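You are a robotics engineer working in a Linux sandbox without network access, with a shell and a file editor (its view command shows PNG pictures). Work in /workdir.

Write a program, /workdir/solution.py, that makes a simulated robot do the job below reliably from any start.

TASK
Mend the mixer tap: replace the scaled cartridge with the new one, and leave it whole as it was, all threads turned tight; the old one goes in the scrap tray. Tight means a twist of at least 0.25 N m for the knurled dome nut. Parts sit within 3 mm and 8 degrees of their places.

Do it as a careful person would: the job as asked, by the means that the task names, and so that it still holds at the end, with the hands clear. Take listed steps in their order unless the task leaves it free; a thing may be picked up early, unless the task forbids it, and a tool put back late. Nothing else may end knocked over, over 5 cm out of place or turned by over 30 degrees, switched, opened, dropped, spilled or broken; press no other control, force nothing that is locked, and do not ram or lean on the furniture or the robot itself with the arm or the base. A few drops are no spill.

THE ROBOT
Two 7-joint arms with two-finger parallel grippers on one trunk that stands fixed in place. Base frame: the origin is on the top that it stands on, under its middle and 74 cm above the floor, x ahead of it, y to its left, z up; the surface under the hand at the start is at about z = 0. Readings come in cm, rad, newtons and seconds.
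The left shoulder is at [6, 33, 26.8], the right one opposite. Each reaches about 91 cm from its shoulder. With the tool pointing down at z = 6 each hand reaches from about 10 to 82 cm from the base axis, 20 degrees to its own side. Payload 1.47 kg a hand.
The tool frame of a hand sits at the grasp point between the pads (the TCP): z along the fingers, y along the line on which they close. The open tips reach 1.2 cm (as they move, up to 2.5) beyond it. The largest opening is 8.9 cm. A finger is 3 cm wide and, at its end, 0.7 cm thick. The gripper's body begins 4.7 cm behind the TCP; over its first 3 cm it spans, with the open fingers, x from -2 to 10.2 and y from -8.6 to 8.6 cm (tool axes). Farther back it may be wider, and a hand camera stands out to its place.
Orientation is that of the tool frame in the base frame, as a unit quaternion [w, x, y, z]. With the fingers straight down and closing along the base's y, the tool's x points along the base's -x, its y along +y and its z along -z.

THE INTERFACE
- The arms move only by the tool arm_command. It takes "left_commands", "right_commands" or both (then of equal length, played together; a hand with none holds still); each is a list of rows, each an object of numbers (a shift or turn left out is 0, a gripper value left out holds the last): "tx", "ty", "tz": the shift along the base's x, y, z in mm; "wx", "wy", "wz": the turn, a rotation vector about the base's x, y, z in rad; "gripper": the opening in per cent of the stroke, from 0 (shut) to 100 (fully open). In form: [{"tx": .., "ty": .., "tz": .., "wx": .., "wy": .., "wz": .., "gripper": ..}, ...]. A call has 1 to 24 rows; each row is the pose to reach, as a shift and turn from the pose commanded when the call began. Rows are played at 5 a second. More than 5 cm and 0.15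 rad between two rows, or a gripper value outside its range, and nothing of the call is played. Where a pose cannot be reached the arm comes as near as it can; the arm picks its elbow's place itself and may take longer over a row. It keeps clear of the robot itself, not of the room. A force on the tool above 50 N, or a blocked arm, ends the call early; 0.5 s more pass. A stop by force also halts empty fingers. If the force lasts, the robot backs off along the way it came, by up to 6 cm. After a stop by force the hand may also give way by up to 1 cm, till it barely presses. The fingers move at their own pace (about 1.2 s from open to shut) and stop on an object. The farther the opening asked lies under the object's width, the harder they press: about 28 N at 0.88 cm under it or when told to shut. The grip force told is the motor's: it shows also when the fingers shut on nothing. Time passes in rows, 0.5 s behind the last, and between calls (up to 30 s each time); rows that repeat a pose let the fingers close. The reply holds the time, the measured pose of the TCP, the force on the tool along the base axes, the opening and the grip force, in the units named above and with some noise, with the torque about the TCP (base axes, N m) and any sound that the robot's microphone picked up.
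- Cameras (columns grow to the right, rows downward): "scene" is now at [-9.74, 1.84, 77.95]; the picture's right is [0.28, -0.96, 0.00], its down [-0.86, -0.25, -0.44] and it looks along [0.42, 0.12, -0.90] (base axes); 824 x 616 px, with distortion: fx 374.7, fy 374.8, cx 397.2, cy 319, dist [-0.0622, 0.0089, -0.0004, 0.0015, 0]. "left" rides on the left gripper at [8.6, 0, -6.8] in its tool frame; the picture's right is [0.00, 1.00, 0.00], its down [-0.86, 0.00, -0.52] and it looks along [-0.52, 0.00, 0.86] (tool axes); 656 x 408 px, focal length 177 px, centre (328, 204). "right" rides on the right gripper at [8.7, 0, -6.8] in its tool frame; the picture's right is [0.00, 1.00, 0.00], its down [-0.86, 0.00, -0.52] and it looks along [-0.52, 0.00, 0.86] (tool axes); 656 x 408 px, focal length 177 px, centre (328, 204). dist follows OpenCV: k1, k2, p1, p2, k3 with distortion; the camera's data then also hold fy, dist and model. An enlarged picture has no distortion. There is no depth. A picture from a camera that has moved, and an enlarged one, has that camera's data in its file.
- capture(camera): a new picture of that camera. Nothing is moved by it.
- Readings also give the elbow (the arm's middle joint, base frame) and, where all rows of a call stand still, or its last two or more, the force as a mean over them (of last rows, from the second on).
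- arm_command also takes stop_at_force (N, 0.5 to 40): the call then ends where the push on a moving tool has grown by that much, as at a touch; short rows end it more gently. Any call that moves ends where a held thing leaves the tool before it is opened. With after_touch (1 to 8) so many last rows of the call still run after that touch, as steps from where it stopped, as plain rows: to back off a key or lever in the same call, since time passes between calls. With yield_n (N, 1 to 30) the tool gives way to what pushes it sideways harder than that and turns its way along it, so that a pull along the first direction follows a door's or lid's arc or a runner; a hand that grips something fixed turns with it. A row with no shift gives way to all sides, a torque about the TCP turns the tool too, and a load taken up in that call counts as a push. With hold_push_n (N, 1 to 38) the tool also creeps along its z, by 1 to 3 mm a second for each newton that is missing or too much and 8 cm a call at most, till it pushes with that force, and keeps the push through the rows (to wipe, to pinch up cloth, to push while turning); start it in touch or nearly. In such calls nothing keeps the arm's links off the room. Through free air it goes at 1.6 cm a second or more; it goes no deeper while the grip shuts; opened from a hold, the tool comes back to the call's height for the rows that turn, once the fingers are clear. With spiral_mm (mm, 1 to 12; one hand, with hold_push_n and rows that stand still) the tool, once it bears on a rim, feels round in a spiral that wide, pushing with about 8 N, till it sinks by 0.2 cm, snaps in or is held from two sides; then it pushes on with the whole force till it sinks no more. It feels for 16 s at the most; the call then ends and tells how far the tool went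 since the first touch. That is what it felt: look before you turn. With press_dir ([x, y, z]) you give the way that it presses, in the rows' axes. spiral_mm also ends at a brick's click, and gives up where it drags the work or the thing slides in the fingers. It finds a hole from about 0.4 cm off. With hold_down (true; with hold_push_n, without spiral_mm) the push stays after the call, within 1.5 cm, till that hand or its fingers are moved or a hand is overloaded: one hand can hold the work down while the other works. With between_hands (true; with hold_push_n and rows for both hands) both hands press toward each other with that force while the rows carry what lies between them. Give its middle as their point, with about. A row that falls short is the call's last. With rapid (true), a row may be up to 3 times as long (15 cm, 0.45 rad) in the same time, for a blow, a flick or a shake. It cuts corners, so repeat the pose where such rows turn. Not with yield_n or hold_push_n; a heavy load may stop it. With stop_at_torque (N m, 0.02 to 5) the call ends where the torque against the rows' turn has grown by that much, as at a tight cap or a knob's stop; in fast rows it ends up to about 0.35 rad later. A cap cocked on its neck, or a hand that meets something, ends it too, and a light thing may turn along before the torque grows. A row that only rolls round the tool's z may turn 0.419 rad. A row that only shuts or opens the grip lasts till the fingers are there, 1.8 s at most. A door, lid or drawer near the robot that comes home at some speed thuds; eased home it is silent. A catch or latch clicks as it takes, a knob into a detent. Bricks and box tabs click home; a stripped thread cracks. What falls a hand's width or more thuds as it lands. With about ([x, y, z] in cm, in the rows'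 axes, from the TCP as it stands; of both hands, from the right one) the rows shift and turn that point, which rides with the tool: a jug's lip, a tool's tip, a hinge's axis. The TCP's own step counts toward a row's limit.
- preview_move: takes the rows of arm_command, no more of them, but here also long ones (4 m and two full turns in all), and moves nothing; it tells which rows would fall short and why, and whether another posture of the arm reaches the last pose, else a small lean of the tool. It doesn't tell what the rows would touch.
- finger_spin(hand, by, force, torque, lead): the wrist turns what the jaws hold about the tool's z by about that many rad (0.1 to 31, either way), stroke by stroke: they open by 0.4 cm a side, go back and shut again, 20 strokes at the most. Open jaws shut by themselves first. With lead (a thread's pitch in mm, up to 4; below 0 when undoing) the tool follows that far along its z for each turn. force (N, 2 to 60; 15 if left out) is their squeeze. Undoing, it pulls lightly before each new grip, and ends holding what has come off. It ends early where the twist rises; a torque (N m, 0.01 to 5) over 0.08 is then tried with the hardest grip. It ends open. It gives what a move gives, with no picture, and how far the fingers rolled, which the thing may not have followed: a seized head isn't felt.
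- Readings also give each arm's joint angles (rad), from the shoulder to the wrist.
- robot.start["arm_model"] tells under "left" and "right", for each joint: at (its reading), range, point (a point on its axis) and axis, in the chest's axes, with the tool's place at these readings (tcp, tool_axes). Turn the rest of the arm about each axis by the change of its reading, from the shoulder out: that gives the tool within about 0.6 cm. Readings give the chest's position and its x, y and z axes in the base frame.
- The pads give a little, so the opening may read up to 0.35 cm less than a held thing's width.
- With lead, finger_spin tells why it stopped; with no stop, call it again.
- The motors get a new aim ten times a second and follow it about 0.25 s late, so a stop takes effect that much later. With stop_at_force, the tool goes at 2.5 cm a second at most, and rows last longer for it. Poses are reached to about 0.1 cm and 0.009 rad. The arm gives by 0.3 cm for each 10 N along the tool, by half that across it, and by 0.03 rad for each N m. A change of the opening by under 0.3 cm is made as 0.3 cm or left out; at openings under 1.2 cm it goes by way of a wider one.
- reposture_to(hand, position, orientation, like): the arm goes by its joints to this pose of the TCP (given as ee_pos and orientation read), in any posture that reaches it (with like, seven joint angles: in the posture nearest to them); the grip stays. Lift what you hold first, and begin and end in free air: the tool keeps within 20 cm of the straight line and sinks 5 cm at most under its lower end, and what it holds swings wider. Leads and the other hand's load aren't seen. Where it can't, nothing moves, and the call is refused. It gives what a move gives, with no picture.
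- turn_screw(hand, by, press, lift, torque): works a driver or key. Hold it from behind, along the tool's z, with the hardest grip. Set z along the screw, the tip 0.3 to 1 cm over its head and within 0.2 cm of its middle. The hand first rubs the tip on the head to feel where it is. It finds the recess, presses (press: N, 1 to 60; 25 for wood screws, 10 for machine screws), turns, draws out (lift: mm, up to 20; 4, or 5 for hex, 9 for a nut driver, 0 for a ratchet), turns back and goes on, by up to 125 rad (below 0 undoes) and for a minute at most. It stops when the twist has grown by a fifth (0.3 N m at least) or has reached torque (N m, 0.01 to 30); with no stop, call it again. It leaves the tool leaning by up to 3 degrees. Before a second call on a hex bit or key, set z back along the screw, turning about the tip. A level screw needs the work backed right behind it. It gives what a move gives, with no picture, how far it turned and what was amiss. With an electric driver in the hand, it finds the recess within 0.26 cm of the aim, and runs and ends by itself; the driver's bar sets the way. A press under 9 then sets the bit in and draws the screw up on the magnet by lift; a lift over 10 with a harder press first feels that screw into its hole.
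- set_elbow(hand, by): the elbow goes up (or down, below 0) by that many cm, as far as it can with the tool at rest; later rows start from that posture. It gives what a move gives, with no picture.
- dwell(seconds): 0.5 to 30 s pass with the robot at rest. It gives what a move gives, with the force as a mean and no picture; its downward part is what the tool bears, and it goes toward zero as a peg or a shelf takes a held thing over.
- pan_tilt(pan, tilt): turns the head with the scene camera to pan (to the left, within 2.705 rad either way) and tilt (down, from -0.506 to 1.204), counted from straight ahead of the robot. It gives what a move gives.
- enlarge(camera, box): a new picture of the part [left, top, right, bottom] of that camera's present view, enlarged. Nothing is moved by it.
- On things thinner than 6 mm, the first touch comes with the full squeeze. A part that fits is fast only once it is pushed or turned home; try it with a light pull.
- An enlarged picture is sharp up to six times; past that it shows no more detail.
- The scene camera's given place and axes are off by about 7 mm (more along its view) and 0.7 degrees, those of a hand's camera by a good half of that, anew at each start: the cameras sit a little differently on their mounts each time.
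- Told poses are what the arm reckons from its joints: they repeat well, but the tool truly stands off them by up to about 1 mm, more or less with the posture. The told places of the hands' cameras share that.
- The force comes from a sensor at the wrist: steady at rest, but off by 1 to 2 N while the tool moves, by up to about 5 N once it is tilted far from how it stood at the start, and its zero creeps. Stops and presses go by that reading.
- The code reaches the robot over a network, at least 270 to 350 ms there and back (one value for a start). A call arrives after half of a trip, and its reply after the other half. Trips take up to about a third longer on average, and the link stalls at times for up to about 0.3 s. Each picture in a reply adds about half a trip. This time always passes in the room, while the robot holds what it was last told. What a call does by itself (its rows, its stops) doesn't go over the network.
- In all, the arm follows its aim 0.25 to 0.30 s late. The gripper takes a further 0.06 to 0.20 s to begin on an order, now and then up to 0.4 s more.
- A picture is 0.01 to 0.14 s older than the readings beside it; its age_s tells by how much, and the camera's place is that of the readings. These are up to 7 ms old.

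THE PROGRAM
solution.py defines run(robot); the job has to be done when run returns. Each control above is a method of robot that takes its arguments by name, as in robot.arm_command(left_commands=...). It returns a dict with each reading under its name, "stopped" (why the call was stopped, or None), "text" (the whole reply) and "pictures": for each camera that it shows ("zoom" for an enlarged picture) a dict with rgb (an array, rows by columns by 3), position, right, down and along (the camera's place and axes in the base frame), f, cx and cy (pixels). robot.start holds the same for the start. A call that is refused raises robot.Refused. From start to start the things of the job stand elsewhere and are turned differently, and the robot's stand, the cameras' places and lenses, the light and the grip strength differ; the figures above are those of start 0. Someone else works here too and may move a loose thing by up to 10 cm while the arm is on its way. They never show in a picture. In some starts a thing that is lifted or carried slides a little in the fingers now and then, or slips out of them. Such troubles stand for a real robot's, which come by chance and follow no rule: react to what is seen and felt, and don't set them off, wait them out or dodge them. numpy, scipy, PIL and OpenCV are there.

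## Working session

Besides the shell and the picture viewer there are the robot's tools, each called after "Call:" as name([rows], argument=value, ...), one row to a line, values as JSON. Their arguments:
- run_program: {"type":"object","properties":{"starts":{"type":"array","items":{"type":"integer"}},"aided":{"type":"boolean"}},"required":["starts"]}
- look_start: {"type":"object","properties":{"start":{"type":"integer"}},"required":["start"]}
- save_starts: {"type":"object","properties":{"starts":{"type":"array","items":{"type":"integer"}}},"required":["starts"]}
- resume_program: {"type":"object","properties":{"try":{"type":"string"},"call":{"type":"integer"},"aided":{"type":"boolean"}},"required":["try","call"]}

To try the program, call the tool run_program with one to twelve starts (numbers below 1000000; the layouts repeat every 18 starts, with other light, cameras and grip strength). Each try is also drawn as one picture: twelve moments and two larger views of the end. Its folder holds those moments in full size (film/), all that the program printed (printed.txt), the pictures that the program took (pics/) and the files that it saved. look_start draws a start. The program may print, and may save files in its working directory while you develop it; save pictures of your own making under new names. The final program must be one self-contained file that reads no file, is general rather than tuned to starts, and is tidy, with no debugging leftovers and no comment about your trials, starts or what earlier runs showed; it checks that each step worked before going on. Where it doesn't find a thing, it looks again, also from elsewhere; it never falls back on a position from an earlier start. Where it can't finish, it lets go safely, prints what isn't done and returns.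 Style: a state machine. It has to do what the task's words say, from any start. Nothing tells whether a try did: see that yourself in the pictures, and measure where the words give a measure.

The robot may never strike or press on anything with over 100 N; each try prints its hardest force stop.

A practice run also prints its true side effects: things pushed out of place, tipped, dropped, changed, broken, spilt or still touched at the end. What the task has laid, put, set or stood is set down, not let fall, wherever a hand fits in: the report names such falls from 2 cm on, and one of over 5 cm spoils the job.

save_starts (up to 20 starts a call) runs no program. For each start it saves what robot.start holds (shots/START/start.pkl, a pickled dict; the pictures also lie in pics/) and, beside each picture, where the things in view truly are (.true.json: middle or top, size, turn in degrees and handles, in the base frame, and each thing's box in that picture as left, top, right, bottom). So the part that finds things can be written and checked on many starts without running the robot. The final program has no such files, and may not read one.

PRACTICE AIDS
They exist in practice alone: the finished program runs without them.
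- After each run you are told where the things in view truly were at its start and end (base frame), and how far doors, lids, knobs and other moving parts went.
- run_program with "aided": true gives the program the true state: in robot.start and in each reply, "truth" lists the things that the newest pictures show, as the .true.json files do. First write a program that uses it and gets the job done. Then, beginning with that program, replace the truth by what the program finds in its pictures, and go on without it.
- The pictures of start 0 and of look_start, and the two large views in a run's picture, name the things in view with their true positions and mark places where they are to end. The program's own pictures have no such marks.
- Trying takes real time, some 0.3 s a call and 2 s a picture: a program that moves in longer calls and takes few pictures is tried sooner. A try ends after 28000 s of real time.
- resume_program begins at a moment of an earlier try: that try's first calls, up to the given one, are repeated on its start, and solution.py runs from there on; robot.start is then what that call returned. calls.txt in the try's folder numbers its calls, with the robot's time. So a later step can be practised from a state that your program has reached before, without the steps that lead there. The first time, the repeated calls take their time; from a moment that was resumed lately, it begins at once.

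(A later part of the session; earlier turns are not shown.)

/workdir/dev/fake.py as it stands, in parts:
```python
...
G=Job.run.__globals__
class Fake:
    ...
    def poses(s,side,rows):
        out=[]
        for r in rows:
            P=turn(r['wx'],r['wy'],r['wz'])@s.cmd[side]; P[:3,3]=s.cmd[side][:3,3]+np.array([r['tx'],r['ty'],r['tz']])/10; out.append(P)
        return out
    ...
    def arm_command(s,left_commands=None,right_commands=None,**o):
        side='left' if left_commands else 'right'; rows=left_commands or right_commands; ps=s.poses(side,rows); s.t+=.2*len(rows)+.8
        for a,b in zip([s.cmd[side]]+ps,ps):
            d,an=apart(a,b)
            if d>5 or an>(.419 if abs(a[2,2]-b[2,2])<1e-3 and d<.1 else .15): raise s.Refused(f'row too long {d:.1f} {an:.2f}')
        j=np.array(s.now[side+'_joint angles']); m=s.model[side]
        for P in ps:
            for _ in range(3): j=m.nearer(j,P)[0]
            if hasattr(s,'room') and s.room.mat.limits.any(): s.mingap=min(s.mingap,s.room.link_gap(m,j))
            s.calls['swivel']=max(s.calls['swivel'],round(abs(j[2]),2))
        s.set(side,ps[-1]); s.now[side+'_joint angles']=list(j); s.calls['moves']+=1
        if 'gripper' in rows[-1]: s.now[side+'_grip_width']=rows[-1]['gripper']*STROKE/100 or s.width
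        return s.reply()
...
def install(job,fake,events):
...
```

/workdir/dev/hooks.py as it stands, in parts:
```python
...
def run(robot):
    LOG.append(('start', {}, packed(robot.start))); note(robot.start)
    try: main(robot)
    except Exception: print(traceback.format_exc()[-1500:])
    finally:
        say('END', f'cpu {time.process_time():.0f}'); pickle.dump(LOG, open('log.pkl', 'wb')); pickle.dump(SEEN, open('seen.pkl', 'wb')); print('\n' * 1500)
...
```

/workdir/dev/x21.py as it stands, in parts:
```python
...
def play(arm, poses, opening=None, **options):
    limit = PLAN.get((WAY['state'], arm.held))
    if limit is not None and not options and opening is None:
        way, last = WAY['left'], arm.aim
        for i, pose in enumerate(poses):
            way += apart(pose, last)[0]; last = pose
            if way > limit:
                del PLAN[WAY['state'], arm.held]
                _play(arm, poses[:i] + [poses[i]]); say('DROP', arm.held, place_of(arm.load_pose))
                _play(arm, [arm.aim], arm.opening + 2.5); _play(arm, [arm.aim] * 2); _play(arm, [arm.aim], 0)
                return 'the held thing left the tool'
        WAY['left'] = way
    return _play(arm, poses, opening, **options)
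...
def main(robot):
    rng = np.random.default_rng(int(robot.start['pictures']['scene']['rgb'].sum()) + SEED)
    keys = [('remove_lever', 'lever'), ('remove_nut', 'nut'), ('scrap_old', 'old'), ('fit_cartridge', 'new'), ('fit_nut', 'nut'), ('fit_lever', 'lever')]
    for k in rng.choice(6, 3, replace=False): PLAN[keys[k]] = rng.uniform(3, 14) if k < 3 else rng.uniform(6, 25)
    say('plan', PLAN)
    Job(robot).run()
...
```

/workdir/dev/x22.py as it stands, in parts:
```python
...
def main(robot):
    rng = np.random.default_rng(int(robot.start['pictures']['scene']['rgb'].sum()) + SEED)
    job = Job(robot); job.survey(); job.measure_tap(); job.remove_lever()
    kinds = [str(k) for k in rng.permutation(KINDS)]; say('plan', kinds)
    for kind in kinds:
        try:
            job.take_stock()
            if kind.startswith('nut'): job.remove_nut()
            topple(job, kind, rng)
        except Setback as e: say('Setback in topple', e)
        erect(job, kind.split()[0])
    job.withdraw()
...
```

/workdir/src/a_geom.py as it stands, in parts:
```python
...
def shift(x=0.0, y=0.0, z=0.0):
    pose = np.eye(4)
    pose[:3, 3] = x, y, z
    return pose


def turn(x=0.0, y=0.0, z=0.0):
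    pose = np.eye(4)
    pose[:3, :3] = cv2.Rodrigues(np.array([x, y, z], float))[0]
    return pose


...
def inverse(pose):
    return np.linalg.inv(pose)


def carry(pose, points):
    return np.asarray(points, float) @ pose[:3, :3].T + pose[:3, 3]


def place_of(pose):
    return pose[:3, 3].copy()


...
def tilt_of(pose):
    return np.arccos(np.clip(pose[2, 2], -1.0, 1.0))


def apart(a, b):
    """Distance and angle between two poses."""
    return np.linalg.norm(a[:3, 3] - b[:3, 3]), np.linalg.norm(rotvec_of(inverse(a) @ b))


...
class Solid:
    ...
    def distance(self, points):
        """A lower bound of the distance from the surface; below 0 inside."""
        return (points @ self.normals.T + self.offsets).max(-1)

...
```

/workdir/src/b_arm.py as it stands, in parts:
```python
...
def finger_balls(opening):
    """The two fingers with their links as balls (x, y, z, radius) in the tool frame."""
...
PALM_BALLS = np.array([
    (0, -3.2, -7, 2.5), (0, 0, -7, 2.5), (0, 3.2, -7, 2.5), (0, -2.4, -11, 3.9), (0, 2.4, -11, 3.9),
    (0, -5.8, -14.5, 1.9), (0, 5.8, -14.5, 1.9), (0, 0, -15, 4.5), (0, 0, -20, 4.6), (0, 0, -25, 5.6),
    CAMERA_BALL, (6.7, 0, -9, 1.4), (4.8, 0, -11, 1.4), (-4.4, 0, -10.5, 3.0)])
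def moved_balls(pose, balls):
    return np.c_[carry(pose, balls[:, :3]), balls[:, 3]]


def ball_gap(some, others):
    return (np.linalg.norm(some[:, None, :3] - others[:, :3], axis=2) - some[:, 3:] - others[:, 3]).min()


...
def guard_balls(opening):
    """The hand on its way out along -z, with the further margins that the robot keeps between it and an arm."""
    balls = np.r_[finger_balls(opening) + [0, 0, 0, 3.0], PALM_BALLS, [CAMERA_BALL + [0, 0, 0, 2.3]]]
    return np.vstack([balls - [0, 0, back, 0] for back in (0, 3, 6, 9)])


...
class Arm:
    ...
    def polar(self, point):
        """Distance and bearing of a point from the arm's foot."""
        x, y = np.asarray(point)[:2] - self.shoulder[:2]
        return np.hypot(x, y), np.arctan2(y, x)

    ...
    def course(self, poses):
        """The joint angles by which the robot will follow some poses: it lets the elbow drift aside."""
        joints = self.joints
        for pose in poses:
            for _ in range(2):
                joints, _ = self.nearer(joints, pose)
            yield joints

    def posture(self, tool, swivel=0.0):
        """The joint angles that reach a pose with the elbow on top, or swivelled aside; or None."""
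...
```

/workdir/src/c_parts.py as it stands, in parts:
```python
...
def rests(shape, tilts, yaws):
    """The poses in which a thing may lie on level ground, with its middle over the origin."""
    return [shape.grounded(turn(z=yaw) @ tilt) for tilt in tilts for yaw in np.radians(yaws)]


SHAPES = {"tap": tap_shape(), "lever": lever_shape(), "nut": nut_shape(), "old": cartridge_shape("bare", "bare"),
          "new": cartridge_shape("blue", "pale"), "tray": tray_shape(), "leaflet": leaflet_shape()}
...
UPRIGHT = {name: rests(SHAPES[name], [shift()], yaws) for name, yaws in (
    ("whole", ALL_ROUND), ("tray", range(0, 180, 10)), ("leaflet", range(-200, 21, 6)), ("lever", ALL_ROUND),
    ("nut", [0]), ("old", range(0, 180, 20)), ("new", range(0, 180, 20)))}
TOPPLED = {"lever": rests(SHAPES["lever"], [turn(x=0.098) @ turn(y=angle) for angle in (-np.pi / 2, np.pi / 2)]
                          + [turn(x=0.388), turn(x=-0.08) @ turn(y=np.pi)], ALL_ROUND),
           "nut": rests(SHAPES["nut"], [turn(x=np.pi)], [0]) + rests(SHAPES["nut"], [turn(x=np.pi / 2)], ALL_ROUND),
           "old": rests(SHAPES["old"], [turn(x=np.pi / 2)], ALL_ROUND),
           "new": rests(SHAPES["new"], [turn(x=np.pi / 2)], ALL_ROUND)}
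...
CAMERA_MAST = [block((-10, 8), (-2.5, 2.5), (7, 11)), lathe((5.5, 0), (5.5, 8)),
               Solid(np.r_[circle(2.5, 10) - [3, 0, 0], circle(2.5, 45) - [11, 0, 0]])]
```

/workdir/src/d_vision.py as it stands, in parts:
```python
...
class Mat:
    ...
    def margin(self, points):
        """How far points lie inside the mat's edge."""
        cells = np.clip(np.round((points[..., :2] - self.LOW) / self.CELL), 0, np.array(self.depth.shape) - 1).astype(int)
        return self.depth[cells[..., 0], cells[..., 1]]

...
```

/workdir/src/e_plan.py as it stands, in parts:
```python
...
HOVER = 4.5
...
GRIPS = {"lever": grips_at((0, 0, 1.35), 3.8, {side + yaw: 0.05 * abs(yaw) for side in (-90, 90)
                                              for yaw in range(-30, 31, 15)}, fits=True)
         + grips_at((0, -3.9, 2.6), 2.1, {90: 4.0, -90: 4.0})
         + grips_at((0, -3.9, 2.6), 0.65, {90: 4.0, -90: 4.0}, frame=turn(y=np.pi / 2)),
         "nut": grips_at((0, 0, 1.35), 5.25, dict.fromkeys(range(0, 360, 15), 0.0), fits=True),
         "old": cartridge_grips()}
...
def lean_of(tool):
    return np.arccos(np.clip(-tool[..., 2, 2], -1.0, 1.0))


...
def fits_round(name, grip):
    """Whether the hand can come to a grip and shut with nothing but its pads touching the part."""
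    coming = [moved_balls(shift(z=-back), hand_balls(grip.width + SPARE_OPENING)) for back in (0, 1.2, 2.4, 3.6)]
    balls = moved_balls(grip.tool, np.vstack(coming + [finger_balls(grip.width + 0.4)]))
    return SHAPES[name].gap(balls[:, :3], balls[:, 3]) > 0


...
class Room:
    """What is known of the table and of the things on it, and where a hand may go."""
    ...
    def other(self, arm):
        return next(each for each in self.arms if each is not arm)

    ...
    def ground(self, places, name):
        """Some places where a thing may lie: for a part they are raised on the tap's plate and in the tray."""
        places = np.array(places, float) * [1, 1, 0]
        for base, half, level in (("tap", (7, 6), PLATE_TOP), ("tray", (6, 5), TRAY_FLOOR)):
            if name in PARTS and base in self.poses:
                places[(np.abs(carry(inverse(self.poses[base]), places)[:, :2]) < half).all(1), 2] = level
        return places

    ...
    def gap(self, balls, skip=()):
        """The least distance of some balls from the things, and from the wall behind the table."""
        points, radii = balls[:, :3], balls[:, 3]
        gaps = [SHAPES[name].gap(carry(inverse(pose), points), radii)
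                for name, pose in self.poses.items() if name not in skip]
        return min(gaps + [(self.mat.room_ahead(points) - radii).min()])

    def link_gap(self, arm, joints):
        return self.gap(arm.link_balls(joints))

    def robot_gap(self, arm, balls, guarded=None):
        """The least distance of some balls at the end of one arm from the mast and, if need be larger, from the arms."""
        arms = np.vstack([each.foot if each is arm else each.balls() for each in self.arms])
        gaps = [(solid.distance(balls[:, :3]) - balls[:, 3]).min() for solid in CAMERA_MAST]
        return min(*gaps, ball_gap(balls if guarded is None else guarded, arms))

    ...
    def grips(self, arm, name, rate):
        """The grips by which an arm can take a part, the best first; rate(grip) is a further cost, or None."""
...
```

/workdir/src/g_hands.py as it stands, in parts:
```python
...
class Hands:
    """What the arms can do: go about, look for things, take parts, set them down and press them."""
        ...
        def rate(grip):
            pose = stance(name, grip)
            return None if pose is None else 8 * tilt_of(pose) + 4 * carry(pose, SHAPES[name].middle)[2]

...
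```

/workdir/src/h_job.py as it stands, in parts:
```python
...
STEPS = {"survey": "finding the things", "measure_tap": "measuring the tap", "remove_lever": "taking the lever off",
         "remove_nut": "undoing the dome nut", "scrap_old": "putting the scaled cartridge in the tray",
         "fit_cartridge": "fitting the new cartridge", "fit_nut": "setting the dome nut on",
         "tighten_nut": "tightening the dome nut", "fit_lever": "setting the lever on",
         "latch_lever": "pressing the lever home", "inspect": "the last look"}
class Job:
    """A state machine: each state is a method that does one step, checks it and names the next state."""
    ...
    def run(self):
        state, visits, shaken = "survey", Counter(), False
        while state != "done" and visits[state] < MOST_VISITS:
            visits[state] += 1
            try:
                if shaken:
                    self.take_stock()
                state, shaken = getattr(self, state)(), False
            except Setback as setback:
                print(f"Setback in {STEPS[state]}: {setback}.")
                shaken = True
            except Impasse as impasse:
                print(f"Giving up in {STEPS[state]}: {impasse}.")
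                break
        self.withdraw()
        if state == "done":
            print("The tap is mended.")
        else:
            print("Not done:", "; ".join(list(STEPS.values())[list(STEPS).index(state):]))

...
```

```bash
cd /workdir/dev; cat q2.py; cat mc.py
```

```text
from fake import *
src=open('x22.py').read()
G.update(CAP=[0],say=lambda *a:print(*a),off=lambda n,P:place_of(P))
exec(src,G)
for n in map(int,sys.argv[1:]):
    fake=Fake(n,True); fake.width=0; job=Job(fake); install(job,fake,{}); J=G['Job']; G['Job']=lambda r:job
    G['main'](fake); G['Job']=J
# mc.py name count : share of dropped poses for which some arm has a grip
import sys
from fake import *
from multiprocessing import Pool
def setup(n):
    fake=Fake(n); fake.width=0; job=Job(fake); install(job,fake,{}); G['print']=lambda *a:None
    job.survey(); job.measure_tap(); return job,fake
def sample(job,name,rng,kinds=None):
    room=job.room; tap=place_of(room.poses['tap'])
    end={'old':place_of(room.poses['tray']),'new':place_of(room.poses['new'])}.get(name)
    if end is None: end=job.spot
    while True:
        p=tap+rng.uniform()*(end-tap)+np.r_[rng.normal(size=2)*6,0]
        rests=kinds or TOPPLED[name]; R=rests[rng.integers(len(rests))]
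        if name=='nut' and rng.uniform()<.6: R=rests[0]
        P=shift(*room.ground([p],name)[0])@turn(z=rng.uniform(0,6.28))@R
        b=moved_balls(P,SHAPES[name].balls); b2=b+[0,0,.05,0]
        if room.gap(b2,PARTS[:3]+(name,))>0 and min(ball_gap(b,a.foot) for a in room.arms)>0 and min((s.distance(b[:,:3])).min() for s in CAMERA_MAST)>0 and room.mat.margin(p)>1: return P
def has(room,arm,name):
    def rate(grip):
        pose=stance(name,grip); return None if pose is None else 8*tilt_of(pose)+4*carry(pose,SHAPES[name].middle)[2]
    o=room.other(arm); o.balls=lambda o=o:o.foot
    try:
        g=next(iter(room.grips(arm,name,rate)),None)
        return g and (round(np.degrees(tilt_of(stance(name,g)))),g.width)
    finally: del o.balls
def one(a):
    n,name,count=a; job,fake=setup(n); room=job.room; job.spot=room.free_spots(job.arm,'lever')[0]; rng=np.random.default_rng(n); out=[]
    for k in ('lever','nut','old'): room.poses.pop(k)
    keep=dict(room.poses)
    for _ in range(count):
        room.poses=dict(keep); P=sample(job,name,rng); room.poses[name]=P
        r=has(room,job.arm,name); r2=None if r else has(room,room.other(job.arm),name)
        m=carry(P,SHAPES[name].middle)
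        out.append((n,round(np.degrees(tilt_of(P))),r,r2,round(min(a.polar(m)[0] for a in room.arms),1),carry(inverse(room.poses['tap']),m).round(1),round(room.gap(np.r_[m,0][None],['tap',name]),1),P))
    return out
if __name__=='__main__':
    for name in sys.argv[1].split(','):
        with Pool(2) as p: R=sum(p.map(one,[(n,name,int(sys.argv[2])) for n in range(18)]),[])
        pickle.dump(R,open(f'mc_{name}.pkl','wb'))
        print(name,len(R),'main',sum(bool(r[2]) for r in R),'other',sum(bool(r[3]) for r in R),'none',sum(not(r[2] or r[3]) for r in R))
        print(sorted(Counter((r[1],(r[2] or r[3])[0]//15*15,(r[2] or r[3])[1]) for r in R if r[2] or r[3]).items()))
        print([(r[0],r[1],r[4],tuple(r[5][:2]),r[6]) for r in R if not(r[2] or r[3])][:int(sys.argv[3]) if len(sys.argv)>3 else 14])
```

```bash
cd /workdir/dev; cat > fuzz.py <<'E'
# fuzz.py mode first count : random drops / moved things in the kinematic fake; mode = topple | upright | moved
import sys
from fake import *
from multiprocessing import Pool
KEYS=[('remove_lever','lever'),('remove_nut','nut'),('scrap_old','old'),('fit_cartridge','new'),('fit_nut','nut'),('fit_lever','lever')]
def free(job,fake,name,P):
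    room=job.room; b=moved_balls(P,SHAPES[name].balls)+[0,0,.05,0]
    keep=room.poses; room.poses={k:v for k,v in fake.true.items() if k!='whole'}
    ok=room.gap(b,[name])>0 and min(ball_gap(b,a.foot) for a in room.arms)>0 and min((s.distance(b[:,:3])).min() for s in CAMERA_MAST)>0 and room.mat.margin(b[:,:3]).min()>0
    room.poses=keep; return ok
def land(job,fake,name,at,rng,toppled,sd=4):
    for _ in range(2000):
        p=at+np.r_[rng.normal(size=2)*sd,0]; rests=TOPPLED[name] if toppled else UPRIGHT[name]; R=rests[rng.integers(len(rests))]
        if name=='nut' and toppled and rng.uniform()<.6: R=rests[0]
        P=shift(*job.room.ground([p],name)[0])@turn(z=rng.uniform(0,6.28))@R
        if free(job,fake,name,P): return P
        sd*=1.003
def one(a):
    mode,seed,verbose=a; rng=np.random.default_rng(seed); n=seed%18
    fake=Fake(n,verbose); fake.width=0; job=Job(fake); install(job,fake,{}); out=[]; S={'state':None,'way':0,'armed':True}
    G['print']=lambda *a:(out.append(' '.join(map(str,a))),verbose and print(*a))
    key=KEYS[rng.integers(6)]; limit=rng.uniform(3,16) if KEYS.index(key)<3 else rng.uniform(4,25); info=[]
    for st in STEPS:
        def w(st=st,old=getattr(job,st)):
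            if S['state']!=st: S['way']=0
            S['state']=st
            if mode=='moved' and S['armed'] and st==key[0]:
                S['armed']=False; name={'remove_lever':'tray','remove_nut':'new','scrap_old':'tray'}.get(st,key[1]); P0=fake.true[name]
                for _ in range(500):
                    an=rng.uniform(0,6.28); P=shift(*rng.uniform(4,10)*np.array([np.cos(an),np.sin(an),0]))@P0@turn(z=rng.uniform(-.5,.5))
                    if free(job,fake,name,P) and job.room.ground([place_of(P)],name)[0,2]==0: fake.true[name]=P; break
                info.append((name,place_of(fake.true[name]).round(1)))
            return old()
        setattr(job,st,w)
    for arm in job.room.arms:
        def play(poses,opening=None,arm=arm,old=arm.play,**o):
            if mode!='moved' and S['armed'] and (S['state'],arm.held)==key and not o and opening is None:
                last=arm.aim
                for i,p in enumerate(poses):
                    S['way']+=apart(p,last)[0]; last=p
                    if S['way']>limit:
                        S['armed']=False; old(poses[:i+1]); name=arm.held
                        P=fake.true[name]=land(job,fake,name,place_of(arm.load_pose),rng,mode=='topple')
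                        m=carry(P,SHAPES[name].middle)
                        info.append((key,'tilt',round(np.degrees(tilt_of(P))),'tap',carry(inverse(fake.true['tap']),m)[:2].round(1),'foot',round(min(a.polar(m)[0] for a in job.room.arms),1),'leaf',round(SHAPES['leaflet'].gap(carry(inverse(fake.true['leaflet']),m[None]),np.zeros(1),30),1)))
                        if verbose: print('DROP',info)
                        fake.now[arm.side+'_grip_width']=0; return 'the held thing left the tool'
            return old(poses,opening,**o)
        arm.play=play
    t0=time.time()
    try: job.run()
    except Exception: out.append(traceback.format_exc()[-900:])
    ok='The tap is mended.' in out[-1]
    return ok,f"{seed} L{n} {'ok' if ok else 'FAIL'} {info} gap {fake.mingap:.1f} sim {fake.t:.0f} cpu {time.time()-t0:.0f} puts {fake.calls['puts']} sw {fake.calls['swivel']} short {fake.calls['short']} "+('' if ok and len(out)<4 else str(list(Counter(o.split(': ')[-1] for o in out).items()))),fake.mingap
if __name__=='__main__':
    mode,first,count=sys.argv[1],int(sys.argv[2]),int(sys.argv[3])
    if count==1: print(one((mode,first,True))[1])
    else:
        with Pool(2) as p:
            R=[]
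            for r in p.imap_unordered(one,[(mode,s,False) for s in range(first,first+count)]):
                R.append(r)
                if not r[0] or r[2]<.5 or '[(\'' in r[1][-200:] and 'Setback' in r[1]: print(r[1],flush=True)
        open(f'fuzz_{mode}.txt','w').write('\n'.join(r[1] for r in R)); print(mode,sum(r[0] for r in R),'of',len(R))
E
timeout 560 python fuzz.py topple 0 54 2>&1 | cut -c1-420
```

```text
14 L14 FAIL [(('remove_lever', 'lever'), 'tilt', 22, 'tap', array([ 7.2, 11.8]), 'foot', 35.6, 'leaf', 3.0)] gap 2.0 sim 790 cpu 46 puts 39 sw 0.7 short 2 [('the lever slipped out of the fingers.', 1), ('the new cartridge lies where no hand can take it.', 1), ('the new cartridge cannot be got into the right grip.', 6), ('fitting the new cartridge; setting the dome nut on; tightening the dome nut; setting the lever on
28 L10 FAIL [(('fit_cartridge', 'new'), 'tilt', 90, 'tap', array([ 1.7, -5.9]), 'foot', 32.0, 'leaf', 20.4)] gap 6.0 sim 255 cpu 22 puts 3 sw 0.76 short 0 [('the new cartridge slipped out of the fingers.', 1), ('the new cartridge lies where no hand can take it.', 6), ('fitting the new cartridge; setting the dome nut on; tightening the dome nut; setting the lever on; pressing the lever home; the last look', 1)]
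31 L13 ok [(('fit_cartridge', 'new'), 'tilt', 90, 'tap', array([-15.8, -19.8]), 'foot', 16.6, 'leaf', 30)] gap 0.3 sim 323 cpu 11 puts 9 sw 0.77 short 0 
33 L15 FAIL [(('fit_lever', 'lever'), 'tilt', 90, 'tap', array([ 29.8, -21.8]), 'foot', 32.7, 'leaf', 9.2)] gap 3.4 sim 292 cpu 16 puts 6 sw 0.76 short 1 [('The dome nut withstands 0.50 N m.', 1), ('the lever slipped out of the fingers.', 1), ('there is no way to bring the lever to its place.', 6), ('setting the lever on; pressing the lever home; the last look', 1)]
30 L12 FAIL [(('remove_lever', 'lever'), 'tilt', 175, 'tap', array([10.3,  1.3]), 'foot', 40.0, 'leaf', 6.7)] gap 6.0 sim 315 cpu 59 puts 5 sw 0.76 short 0 [('the lever slipped out of the fingers.', 1), ('The dome nut withstands 0.50 N m.', 1), ('the lever lies where no hand can take it.', 7), ('setting the lever on; pressing the lever home; the last look', 1)]
34 L16 FAIL [(('remove_lever', 'lever'), 'tilt', 90, 'tap', array([14.8, 13.3]), 'foot', 44.8, 'leaf', 5.8)] gap 6.0 sim 232 cpu 22 puts 5 sw 0.53 short 31 [('the lever slipped out of the fingers.', 1), ('The dome nut withstands 0.50 N m.', 1), ('there is no way to bring the lever to its place.', 7), ('setting the lever on; pressing the lever home; the last look', 1)]
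36 L0 FAIL [(('scrap_old', 'old'), 'tilt', 90, 'tap', array([-1.4, -7.7]), 'foot', 19.0, 'leaf', 17.8)] gap 6.0 sim 214 cpu 45 puts 2 sw 0.61 short 0 [('the scaled cartridge slipped out of the fingers.', 1), ('the scaled cartridge lies where no hand can take it.', 6), ('putting the scaled cartridge in the tray; fitting the new cartridge; setting the dome nut on; tightening the dome nut; setting the lever on; pressing
42 L6 FAIL [(('remove_lever', 'lever'), 'tilt', 175, 'tap', array([ 6.2, -3.6]), 'foot', 33.5, 'leaf', 13.7)] gap 4.2 sim 288 cpu 40 puts 5 sw 0.6 short 0 [('the lever slipped out of the fingers.', 1), ('The dome nut withstands 0.50 N m.', 1), ('the lever lies where no hand can take it.', 7), ('setting the lever on; pressing the lever home; the last look', 1)]
46 L10 FAIL [(('fit_cartridge', 'new'), 'tilt', 90, 'tap', array([-4.9, -7.7]), 'foot', 31.5, 'leaf', 26.6)] gap 6.0 sim 255 cpu 18 puts 3 sw 0.76 short 0 [('the new cartridge slipped out of the fingers.', 1), ('the new cartridge lies where no hand can take it.', 6), ('fitting the new cartridge; setting the dome nut on; tightening the dome nut; setting the lever on; pressing the lever home; the last look', 1)]
topple 46 of 54
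```

```bash
cd /workdir/dev; (python fuzz.py topple 14 1 2>&1 | cut -c1-200 | head -30 > /tmp/a.txt &); python fuzz.py topple 33 1 2>&1 | cut -c1-200 | head -24;  python fuzz.py topple 34 1 2>&1 | cut -c1-200 | head -24; sleep 5; cat /tmp/a.txt
```

```text
   50 right takes lever at [26.9 22.6 12.4] tilt 0 lean 0 roll -0.4 w 3.8
   68 puts lever at [ 30.22 -14.1    0.  ] tilt 180 0
   80 right takes nut at [26.9 22.6  9.6] tilt 0 lean 0 roll 0.1 w 5.25
   109 puts nut at [14. 11.  0.] tilt 180 0
   118 right takes old at [26.9 22.6  7.7] tilt 0 lean 0 roll -0.4 w 1.0
   133 puts old at [20.  -0.   0.4] tilt 180 0
   143 right takes new at [13.2 18.5  0. ] tilt 0 lean 0 roll -2.3 w 1.0
   159 puts new at [26.9 22.6  7.7] tilt 180 0
   168 right takes nut at [14. 11.  0.] tilt 0 lean 0 roll 0.0 w 5.25
   183 puts nut at [26.9 22.6  9.6] tilt 180 0
   189 right takes nut at [26.9 22.6  9.6] tilt 0 lean 0 roll 0.1 w 5.25
   200 puts nut at [26.9  22.6   9.54] tilt 180 0
The dome nut withstands 0.50 N m.
   211 right takes lever at [ 30.22 -14.1    0.  ] tilt 0 lean 0 roll 1.5 w 3.8
DROP [(('fit_lever', 'lever'), 'tilt', 90, 'tap', array([ 29.8, -21.8]), 'foot', 32.7, 'leaf', 9.2)]
Setback in setting the lever on: the lever slipped out of the fingers.
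      preview short [ 30.88 -13.89  10.37]
   266 left takes lever at [ 30.58 -17.14   1.89] tilt 90 lean 9 roll -1.5 w 0.65
Setback in setting the lever on: there is no way to bring the lever to its place.
Setback in setting the lever on: there is no way to bring the lever to its place.
Setback in setting the lever on: there is no way to bring the lever to its place.
Setback in setting the lever on: there is no way to bring the lever to its place.
Setback in setting the lever on: there is no way to bring the lever to its place.
Setback in setting the lever on: there is no way to bring the lever to its place.
   50 right takes lever at [26.9 15.6 12.4] tilt 0 lean 0 roll -0.4 w 3.8
DROP [(('remove_lever', 'lever'), 'tilt', 90, 'tap', array([14.8, 13.3]), 'foot', 44.8, 'leaf', 5.8)]
Setback in taking the lever off: the lever slipped out of the fingers.
   69 right takes nut at [26.9 15.6  9.6] tilt 0 lean 0 roll -0.1 w 5.25
   98 puts nut at [36.  7.  0.] tilt 180 0
   106 right takes old at [26.9 15.6  7.7] tilt 0 lean 0 roll -0.4 w 1.0
   121 puts old at [12.5 -4.6  0.4] tilt 180 0
   130 right takes new at [ 3.1 14.3  0. ] tilt 0 lean 0 roll -0.9 w 1.0
   144 puts new at [26.9 15.6  7.7] tilt 180 0
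   153 right takes nut at [36.  7.  0.] tilt 0 lean 0 roll 0.8 w 5.25
   167 puts nut at [26.9 15.6  9.6] tilt 180 0
   174 right takes nut at [26.9 15.6  9.6] tilt 0 lean 0 roll -0.1 w 5.25
   184 puts nut at [26.9  15.6   9.54] tilt 180 0
The dome nut withstands 0.50 N m.
   195 right takes lever at [44.78 11.28  1.89] tilt 90 lean 2 roll 0.6 w 0.65
      preview short [ 27.13 -14.64  25.43]
      preview short [ 31.29 -22.39  27.38]
      preview short [ 33.39 -26.29  21.95]
      preview short [ 33.49 -30.21  21.95]
Setback in setting the lever on: there is no way to bring the lever to its place.
      preview short [ 31.29 -22.39  27.38]
      preview short [ 33.39 -26.29  21.95]
      preview short [ 33.49 -30.21  21.95]
Setback in setting the lever on: there is no way to bring the lever to its place.
```

```bash
cd /workdir/dev; cat /tmp/a.txt; cat > q3.py <<'E'
import fuzz; from fuzz import *
old=Room.path; seen=[0]
def path(s,arm,goal,opening):
    r=old(s,arm,goal,opening)
    if arm.held and lean_of(goal)>.5 and seen[0]<14:
        seen[0]+=1
        print('goal',place_of(goal),'lean',round(np.degrees(lean_of(goal))),'j',arm.posture(goal),'now',arm.joints,'path',r is not None)
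        if r and seen[0]<int(sys.argv[2]):
            ps=r[0]+r[1]
            for p,j in list(zip(ps,arm.course(ps)))[::3]: print('     ',place_of(p),round(np.degrees(lean_of(p))),arm.posture(p),j)
    return r
Room.path=path
one(('topple',int(sys.argv[1]),False))
E
python q3.py 34 14 | cut -c1-200 | head -60; python q3.py 33 2 | cut -c1-200
```

```text
   48 right takes lever at [ 26.9 -15.5  12.4] tilt 0 lean 0 roll -1.5 w 3.8
DROP [(('remove_lever', 'lever'), 'tilt', 22, 'tap', array([ 7.2, 11.8]), 'foot', 35.6, 'leaf', 3.0)]
Setback in taking the lever off: the lever slipped out of the fingers.
   67 right takes nut at [ 26.9 -15.5   9.6] tilt 0 lean 0 roll 0.1 w 5.25
   94 puts nut at [ 34. -47.   0.] tilt 180 0
   105 right takes old at [ 26.9 -15.5   7.7] tilt 0 lean 0 roll -1.5 w 1.0
   122 puts old at [ 44.7 -34.5   0.4] tilt 180 0
   130 right takes new at [ 18.5 -40.4   0. ] tilt 0 lean 30 roll 0.4 w 1.0
   150 puts new at [24. 13.  0.] tilt 150 0
      preview short [ 40.2  -19.01  39.  ]
      preview short [ 38.84 -22.59  39.  ]
Setback in fitting the new cartridge: the new cartridge lies where no hand can take it.
   178 right takes new at [24. 13.  0.] tilt 0 lean 15 roll -0.5 w 1.0
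   189 puts new at [24. 13.  0.] tilt 165 0
   195 right takes new at [24. 13.  0.] tilt 0 lean 15 roll -0.5 w 1.0
   206 puts new at [24. 13.  0.] tilt 165 0
   212 right takes new at [24. 13.  0.] tilt 0 lean 15 roll -0.5 w 1.0
   223 puts new at [24. 13.  0.] tilt 165 0
   229 right takes new at [24. 13.  0.] tilt 0 lean 15 roll -0.5 w 1.0
   240 puts new at [24. 13.  0.] tilt 165 0
   246 right takes new at [24. 13.  0.] tilt 0 lean 15 roll -0.5 w 1.0
   257 puts new at [24. 13.  0.] tilt 165 0
   263 right takes new at [24. 13.  0.] tilt 0 lean 15 roll -0.5 w 1.0
   274 puts new at [24. 13.  0.] tilt 165 0
Setback in fitting the new cartridge: the new cartridge cannot be got into the right grip.
   281 right takes new at [24. 13.  0.] tilt 0 lean 15 roll -0.5 w 1.0
   291 puts new at [24. 13.  0.] tilt 165 0
   298 right takes new at [24. 13.  0.] tilt 0 lean 15 roll -0.5 w 1.0
   308 puts new at [24. 13.  0.] tilt 165 0
   315 right takes new at [24. 13.  0.] tilt 0 lean 15 roll -0.5 w 1.0
goal [ 25.16 -18.58  11.09] lean 63 j None now [ 0.85  0.74 -0.    1.5   0.03  0.88 -0.64] path False
goal [ 27.25 -22.43  11.09] lean 63 j None now [ 0.85  0.74 -0.    1.5   0.03  0.88 -0.64] path False
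goal [ 29.36 -26.31  11.09] lean 63 j None now [ 0.85  0.74 -0.    1.5   0.03  0.88 -0.64] path False
goal [ 27.13 -14.64  11.09] lean 63 j [ 1.85  0.46  0.    3.08  1.48 -1.1  -1.12] now [ 0.85  0.74 -0.    1.5   0.03  0.88 -0.64] path True
      [47.75 14.83  8.3 ] 2 [ 0.85  0.69  0.    1.49  0.02  0.94 -0.63] [ 0.85  0.69 -0.    1.49  0.03  0.94 -0.64]
      [47.75 14.83 16.87] 2 [ 0.85  0.6   0.    1.39  0.02  1.13 -0.63] [ 0.85  0.6  -0.    1.39  0.02  1.13 -0.63]
      [47.75 14.83 25.44] 2 [ 0.85  0.57  0.    1.19  0.02  1.36 -0.63] [ 0.85  0.57 -0.01  1.19  0.02  1.36 -0.63]
      [45.08  9.9  28.3 ] 10 [ 0.88  0.25  0.    1.6  -0.13  1.17 -0.59] [ 0.91  0.25 -0.04  1.6  -0.12  1.17 -0.6 ]
      [40.72  2.75 28.3 ] 24 [ 0.92 -0.13  0.    2.13 -0.41  0.9  -0.43] [ 0.96 -0.13 -0.04  2.13 -0.42  0.9  -0.43]
      [35.95 -4.06 28.3 ] 39 [ 0.97 -0.5   0.    2.54 -0.76  0.79 -0.2 ] [ 0.92 -0.51  0.04  2.54 -0.73  0.78 -0.22]
      [ 30.78 -10.53  28.3 ] 53 [ 1.12 -0.96  0.    2.89 -1.03  0.9  -0.01] [ 0.93 -0.98  0.15  2.91 -0.89  0.77 -0.11]
      [ 27.13 -14.64  25.43] 63 None [ 1.12 -1.44  0.29  3.22 -0.84  0.92 -0.1 ]
      [ 27.13 -14.64  16.83] 63 None [ 1.   -1.21  0.5   3.34 -0.93  0.64  0.27]
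goal [ 29.2  -18.51  11.09] lean 63 j [ 1.74  0.46  0.    3.09  1.52 -1.08 -1.11] now [ 0.85  0.74 -0.    1.5   0.03  0.88 -0.64] path False
goal [ 31.29 -22.39  11.09] lean 63 j [ 1.57  0.46  0.    3.09  1.51 -1.08 -1.11] now [ 0.85  0.74 -0.    1.5   0.03  0.88 -0.64] path True
      [47.75 14.83  8.17] 2 [ 0.85  0.69  0.    1.49  0.02  0.93 -0.63] [ 0.85  0.69 -0.    1.49  0.03  0.93 -0.64]
      [47.75 14.83 16.38] 2 [ 0.85  0.6   0.    1.4   0.02  1.12 -0.63] [ 0.85  0.6  -0.    1.4   0.02  1.12 -0.63]
      [47.75 14.83 24.59] 2 [ 0.85  0.57  0.    1.22  0.02  1.33 -0.63] [ 0.85  0.57 -0.01  1.22  0.02  1.33 -0.63]
      [47.75 14.83 32.8 ] 2 [ 0.85  0.64  0.    0.87  0.02  1.61 -0.62] [ 0.85  0.63 -0.    0.87  0.02  1.61 -0.62]
      [46.82  6.4  32.8 ] 12 [ 0.83  0.18  0.    1.57 -0.16  1.24 -0.59] [ 0.88  0.18 -0.06  1.57 -0.15  1.24 -0.6 ]
      [44.78 -1.5  32.8 ] 24 [ 0.81 -0.15  0.    2.02 -0.37  1.03 -0.49] [ 0.89 -0.15 -0.07  2.01 -0.38  1.03 -0.48]
      [41.74 -8.72 32.8 ] 35 [ 0.8  -0.46  0.    2.37 -0.61  0.92 -0.34] [ 0.84 -0.46 -0.03  2.37 -0.63  0.93 -0.32]
      [ 37.78 -15.17  32.8 ] 47 [ 0.83 -0.8   0.    2.67 -0.85  0.93 -0.19] [ 0.78 -0.81  0.04  2.67 -0.82  0.91 -0.21]
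      [ 33.03 -20.74  32.8 ] 59 [ 1.05 -1.22  0.    2.92 -1.04  1.18 -0.07] [ 0.81 -1.24  0.14  2.95 -0.88  1.   -0.2 ]
      [ 31.29 -22.39  27.38] 63 None [ 0.88 -1.46  0.23  3.17 -0.87  1.03 -0.12]
      [ 31.29 -22.39  19.23] 63 None [ 0.88 -1.37  0.35  3.34 -0.9   0.87  0.13]
      [ 31.29 -22.39  11.09] 63 [ 1.57  0.46  0.    3.09  1.51 -1.08 -1.11] [ 0.31 -0.9   0.91  3.27 -1.26  0.38  0.87]
goal [ 33.39 -26.29  11.09] lean 63 j [ 1.36  0.46  0.    3.08  1.47 -1.1  -1.13] now [ 0.85  0.74 -0.    1.5   0.03  0.88 -0.64] path True
      [47.75 14.83  8.17] 2 [ 0.85  0.69  0.    1.49  0.02  0.93 -0.63] [ 0.85  0.69 -0.    1.49  0.03  0.93 -0.64]
      [47.75 14.83 16.38] 2 [ 0.85  0.6   0.    1.4   0.02  1.12 -0.63] [ 0.85  0.6  -0.    1.4   0.02  1.12 -0.63]
      [47.75 14.83 24.59] 2 [ 0.85  0.57  0.    1.22  0.02  1.33 -0.63] [ 0.85  0.57 -0.01  1.22  0.02  1.33 -0.63]
      [47.75 14.83 32.8 ] 2 [ 0.85  0.64  0.    0.87  0.02  1.61 -0.62] [ 0.85  0.63 -0.    0.87  0.02  1.61 -0.62]
      [48.11  6.31 32.8 ] 11 [ 0.8   0.23  0.    1.51 -0.14  1.28 -0.6 ] [ 0.86  0.23 -0.07  1.51 -0.12  1.27 -0.61]
      [47.21 -1.74 32.8 ] 21 [ 0.76 -0.07  0.    1.92 -0.32  1.07 -0.52] [ 0.86 -0.07 -0.1   1.92 -0.33  1.07 -0.51]
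      [45.16 -9.16 32.8 ] 32 [ 0.72 -0.34  0.    2.25 -0.53  0.94 -0.39] [ 0.82 -0.34 -0.08  2.24 -0.57  0.96 -0.37]
      [ 42.08 -15.81  32.8 ] 42 [ 0.7  -0.63  0.    2.53 -0.75  0.9  -0.25] [ 0.74 -0.62 -0.03  2.52 -0.78  0.92 -0.23]
      [ 38.1  -21.55  32.8 ] 53 [ 0.74 -0.95  0.    2.77 -0.95  0.98 -0.13] [ 0.69 -0.95  0.03  2.78 -0.92  0.94 -0.15]
      [ 33.39 -26.29  32.8 ] 63 [ 1.01 -1.34  0.    2.99 -1.11  1.31 -0.04] [ 0.73 -1.37  0.15  3.01 -0.93  1.08 -0.17]
      [ 33.39 -26.29  24.66] 63 None [ 0.73 -1.38  0.19  3.21 -0.98  0.97  0.  ]
      [ 33.39 -26.29  16.52] 63 None [ 0.56 -1.11  0.35  3.31 -1.16  0.7   0.41]
goal [ 29.48 -30.21  11.09] lean 63 j None now [ 0.85  0.74 -0.    1.5   0.03  0.88 -0.64] path False
goal [ 33.49 -30.21  11.09] lean 63 j [ 1.26  0.46  0.    3.09  1.5  -1.09 -1.12] now [ 0.85  0.74 -0.    1.5   0.03  0.88 -0.64] path True
      [47.75 14.83  8.17] 2 [ 0.85  0.69  0.    1.49  0.02  0.93 -0.63] [ 0.85  0.69 -0.    1.49  0.03  0.93 -0.64]
      [47.75 14.83 16.38] 2 [ 0.85  0.6   0.    1.4   0.02  1.12 -0.63] [ 0.85  0.6  -0.    1.4   0.02  1.12 -0.63]
      [47.75 14.83 24.59] 2 [ 0.85  0.57  0.    1.22  0.02  1.33 -0.63] [ 0.85  0.57 -0.01  1.22  0.02  1.33 -0.63]
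      [47.75 14.83 32.8 ] 2 [ 0.85  0.64  0.    0.87  0.02  1.61 -0.62] [ 0.85  0.63 -0.    0.87  0.02  1.61 -0.62]
      [48.9  6.2 32.8] 10 [ 0.79  0.26  0.    1.46 -0.12  1.3  -0.6 ] [ 0.84  0.26 -0.07  1.46 -0.1   1.3  -0.62]
      [48.68 -2.03 32.8 ] 19 [ 0.73 -0.02  0.    1.85 -0.28  1.1  -0.54] [ 0.84 -0.02 -0.11  1.85 -0.28  1.1  -0.54]
      [47.22 -9.68 32.8 ] 28 [ 0.67 -0.27  0.    2.16 -0.46  0.97 -0.43] [ 0.8  -0.27 -0.11  2.16 -0.5   0.99 -0.4 ]
      [ 44.63 -16.58  32.8 ] 38 [ 0.62 -0.52  0.    2.43 -0.66  0.91 -0.31] [ 0.72 -0.52 -0.08  2.42 -0.72  0.94 -0.27]
      [ 41.08 -22.56  32.8 ] 47 [ 0.61 -0.8   0.    2.66 -0.85  0.93 -0.19] [ 0.65 -0.8  -0.03  2.66 -0.88  0.95 -0.17]
      [ 36.74 -27.52  32.8 ] 57 [ 0.7  -1.12  0.    2.87 -1.01  1.09 -0.1 ] [ 0.62 -1.13  0.05  2.88 -0.96  1.03 -0.13]
      [ 33.49 -30.21  30.09] 63 [ 0.91 -1.38  0.    3.06 -1.11  1.33  0.01] [ 0.65 -1.41  0.15  3.09 -0.95  1.12 -0.11]
      [ 33.49 -30.21  21.95] 63 None [ 0.65 -1.39  0.2   3.28 -1.    0.99  0.08]
      [ 33.49 -30.21  13.81] 63 None [ 0.36 -0.96  0.44  3.3  -1.28  0.65  0.64]
goal [ 25.16 -18.58  11.09] lean 63 j None now [ 0.85  0.7  -0.    1.49  0.03  0.93 -0.64] path False
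goal [ 27.25 -22.43  11.09] lean 63 j None now [ 0.85  0.7  -0.    1.49  0.03  0.93 -0.64] path False
goal [ 29.36 -26.31  11.09] lean 63 j None now [ 0.85  0.7  -0.    1.49  0.03  0.93 -0.64] path False
goal [ 27.13 -14.64  11.09] lean 63 j [ 1.85  0.46  0.    3.08  1.48 -1.1  -1.12] now [ 0.85  0.7  -0.    1.49  0.03  0.93 -0.64] path False
goal [ 29.2  -18.51  11.09] lean 63 j [ 1.74  0.46  0.    3.09  1.52 -1.08 -1.11] now [ 0.85  0.7  -0.    1.49  0.03  0.93 -0.64] path False
```

```bash
cd /workdir/dev; cat > q4.py <<'E'
import fuzz; from fuzz import *
old=Hands.take; seen=[0]
def take(s,arm,name,rate):
    P=s.room.poses[name]; r=old(s,arm,name,rate)
    if not r and seen[0]<int(sys.argv[2]):
        seen[0]+=1; room=s.room
        print('NO TAKE',arm.side,name,place_of(P),round(np.degrees(tilt_of(P))),'arm at',place_of(arm.pose),'other',place_of(room.other(arm).pose),room.other(arm).joints,{k:place_of(v).round(0) for k,v in room.poses.items()})
        gs=list(itertools.islice(room.grips(arm,name,rate),12)); print('  grips',len(gs),[(round(np.degrees(lean_of(P@g.tool))),room.path(arm,P@g.tool@shift(z=-HOVER),g.width+1.8) is not None) for g in gs])
        for g in [g for g in GRIPS[name] if g.square][:4]:
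            T=P@g.tool; o=g.width+1.8; f,p=moved_balls(T,finger_balls(o)),moved_balls(T,PALM_BALLS); j=arm.posture(T)
            print('  sq',fits_round(name,g),rate(g),'gap',round(min(room.gap(f,[name]),room.gap(p)-.5),1),'own',round(room.robot_gap(arm,np.r_[f,p],moved_balls(T,guard_balls(o))),1),j,j is not None and room.link_gap(arm,j))
    return r
Hands.take=take
one(('topple',int(sys.argv[1]),False))
E
python q4.py 14 5 | cut -c1-330
```

```text
NO TAKE right new [ 18.5 -40.4   0. ] 0 arm at [ 44.7  -34.5   11.85] other [31.11 26.28 38.  ] [ 0.26 -0.71 -0.    2.21  0.    1.64 -0.  ] {'tray': array([ 45., -34.,   0.]), 'new': array([ 18., -40.,   0.]), 'tap': array([ 27., -16.,   0.]), 'leaflet': array([50., -8.,  0.]), 'lever': array([25.,  1.,  1.]), 'nut': array([ 34.
  grips 0 []
  sq True 1.2424076836461688 gap 4.5 own -0.5 None False
  sq True 1.2424076836461688 gap 4.5 own 1.8 None False
  sq True 1.0332305365134342 gap 4.5 own 0.5 None False
  sq True 1.033230536513434 gap 4.5 own 1.5 None False
NO TAKE right new [24. 13.  0.] 0 arm at [26.5  15.   11.04] other [31.11 26.28 38.  ] [ 0.26 -0.71 -0.    2.21  0.    1.64 -0.  ] {'tray': array([ 45., -34.,   0.]), 'tap': array([ 27., -16.,   0.]), 'leaflet': array([50., -8.,  0.]), 'lever': array([25.,  1.,  1.]), 'nut': array([ 34., -47.,   0.]), 'old': array([ 45., -34.,  
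  grips 4 [(0, False), (0, False), (0, False), (0, False)]
  sq True 1.2424076836461688 gap 4.0 own 1.3 [ 1.2   0.31  0.    2.14  0.    0.69 -2.62] 6.0
  sq True 1.2424076836461688 gap 4.0 own 1.3 [1.2  0.31 0.   2.14 0.   0.69 0.52] 6.0
  sq True 1.0332305365134342 gap 4.2 own 1.3 [ 1.2   0.31  0.    2.14  0.    0.69 -1.05] 6.0
  sq True 1.033230536513434 gap 0.8 own 1.3 [ 1.2   0.31  0.    2.14 -0.    0.69  2.1 ] 6.0
NO TAKE right new [24. 13.  0.] 0 arm at [26.5  15.   11.04] other [31.11 26.28 38.  ] [ 0.26 -0.71 -0.    2.21  0.    1.64 -0.  ] {'tray': array([ 45., -34.,   0.]), 'tap': array([ 27., -16.,   0.]), 'leaflet': array([50., -8.,  0.]), 'lever': array([25.,  1.,  1.]), 'nut': array([ 34., -47.,   0.]), 'old': array([ 45., -34.,  
  grips 12 [(8, False), (15, False), (8, False), (15, False), (15, False), (8, False), (0, False), (8, False), (8, False), (23, False), (15, False), (8, False)]
  sq True 12.98 gap 4.0 own 1.3 [ 1.2   0.31  0.    2.14  0.    0.69 -2.62] 6.0
  sq True 12.98 gap 4.0 own 1.3 [1.2  0.31 0.   2.14 0.   0.69 0.52] 6.0
  sq True 12.98 gap 4.2 own 1.3 [ 1.2   0.31  0.    2.14  0.    0.69 -1.05] 6.0
  sq True 12.98 gap 0.8 own 1.3 [ 1.2   0.31  0.    2.14 -0.    0.69  2.1 ] 6.0
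NO TAKE left new [24. 13.  0.] 0 arm at [ 38.85 -16.73  25.  ] other [26.5  15.   11.04] [ 1.08  0.7  -0.01  1.38  0.2   1.55  0.34] {'tray': array([ 45., -34.,   0.]), 'tap': array([ 27., -16.,   0.]), 'leaflet': array([50., -8.,  0.]), 'lever': array([25.,  1.,  1.]), 'nut': array([ 34., -47.,   0.]), 'old': array([ 45., -34.,
  grips 2 [(38, False), (60, False)]
  sq True 12.98 gap 4.0 own -5.0 [ 0.84 -0.38  0.    2.94  0.    0.58 -1.63] 6.0
  sq True 12.98 gap 4.0 own -6.8 [ 0.84 -0.38  0.    2.94 -0.    0.58  1.51] 6.0
  sq True 12.98 gap 4.2 own -5.0 None False
  sq True 12.98 gap 0.8 own -5.0 [ 0.84 -0.38  0.    2.94  0.    0.58 -0.06] 6.0
NO TAKE right new [24. 13.  0.] 0 arm at [26.5  15.   11.04] other [ 38.85 -16.73  25.  ] [ 0.99  0.43  0.    1.41 -0.    1.3   1.13] {'tray': array([ 45., -34.,   0.]), 'tap': array([ 27., -16.,   0.]), 'leaflet': array([50., -8.,  0.]), 'lever': array([25.,  1.,  1.]), 'nut': array([ 34., -47.,   0.]), 'old': array([ 45., -34.
  grips 0 []
  sq True None gap 4.0 own 1.2 [ 1.2   0.31  0.    2.14  0.    0.69 -2.62] 6.0
  sq True None gap 4.0 own 1.2 [1.2  0.31 0.   2.14 0.   0.69 0.52] 6.0
  sq True None gap 4.2 own 1.2 [ 1.2   0.31  0.    2.14  0.    0.69 -1.05] 6.0
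  sq True None gap 0.8 own 1.2 [ 1.2   0.31  0.    2.14 -0.    0.69  2.1 ] 6.0
```

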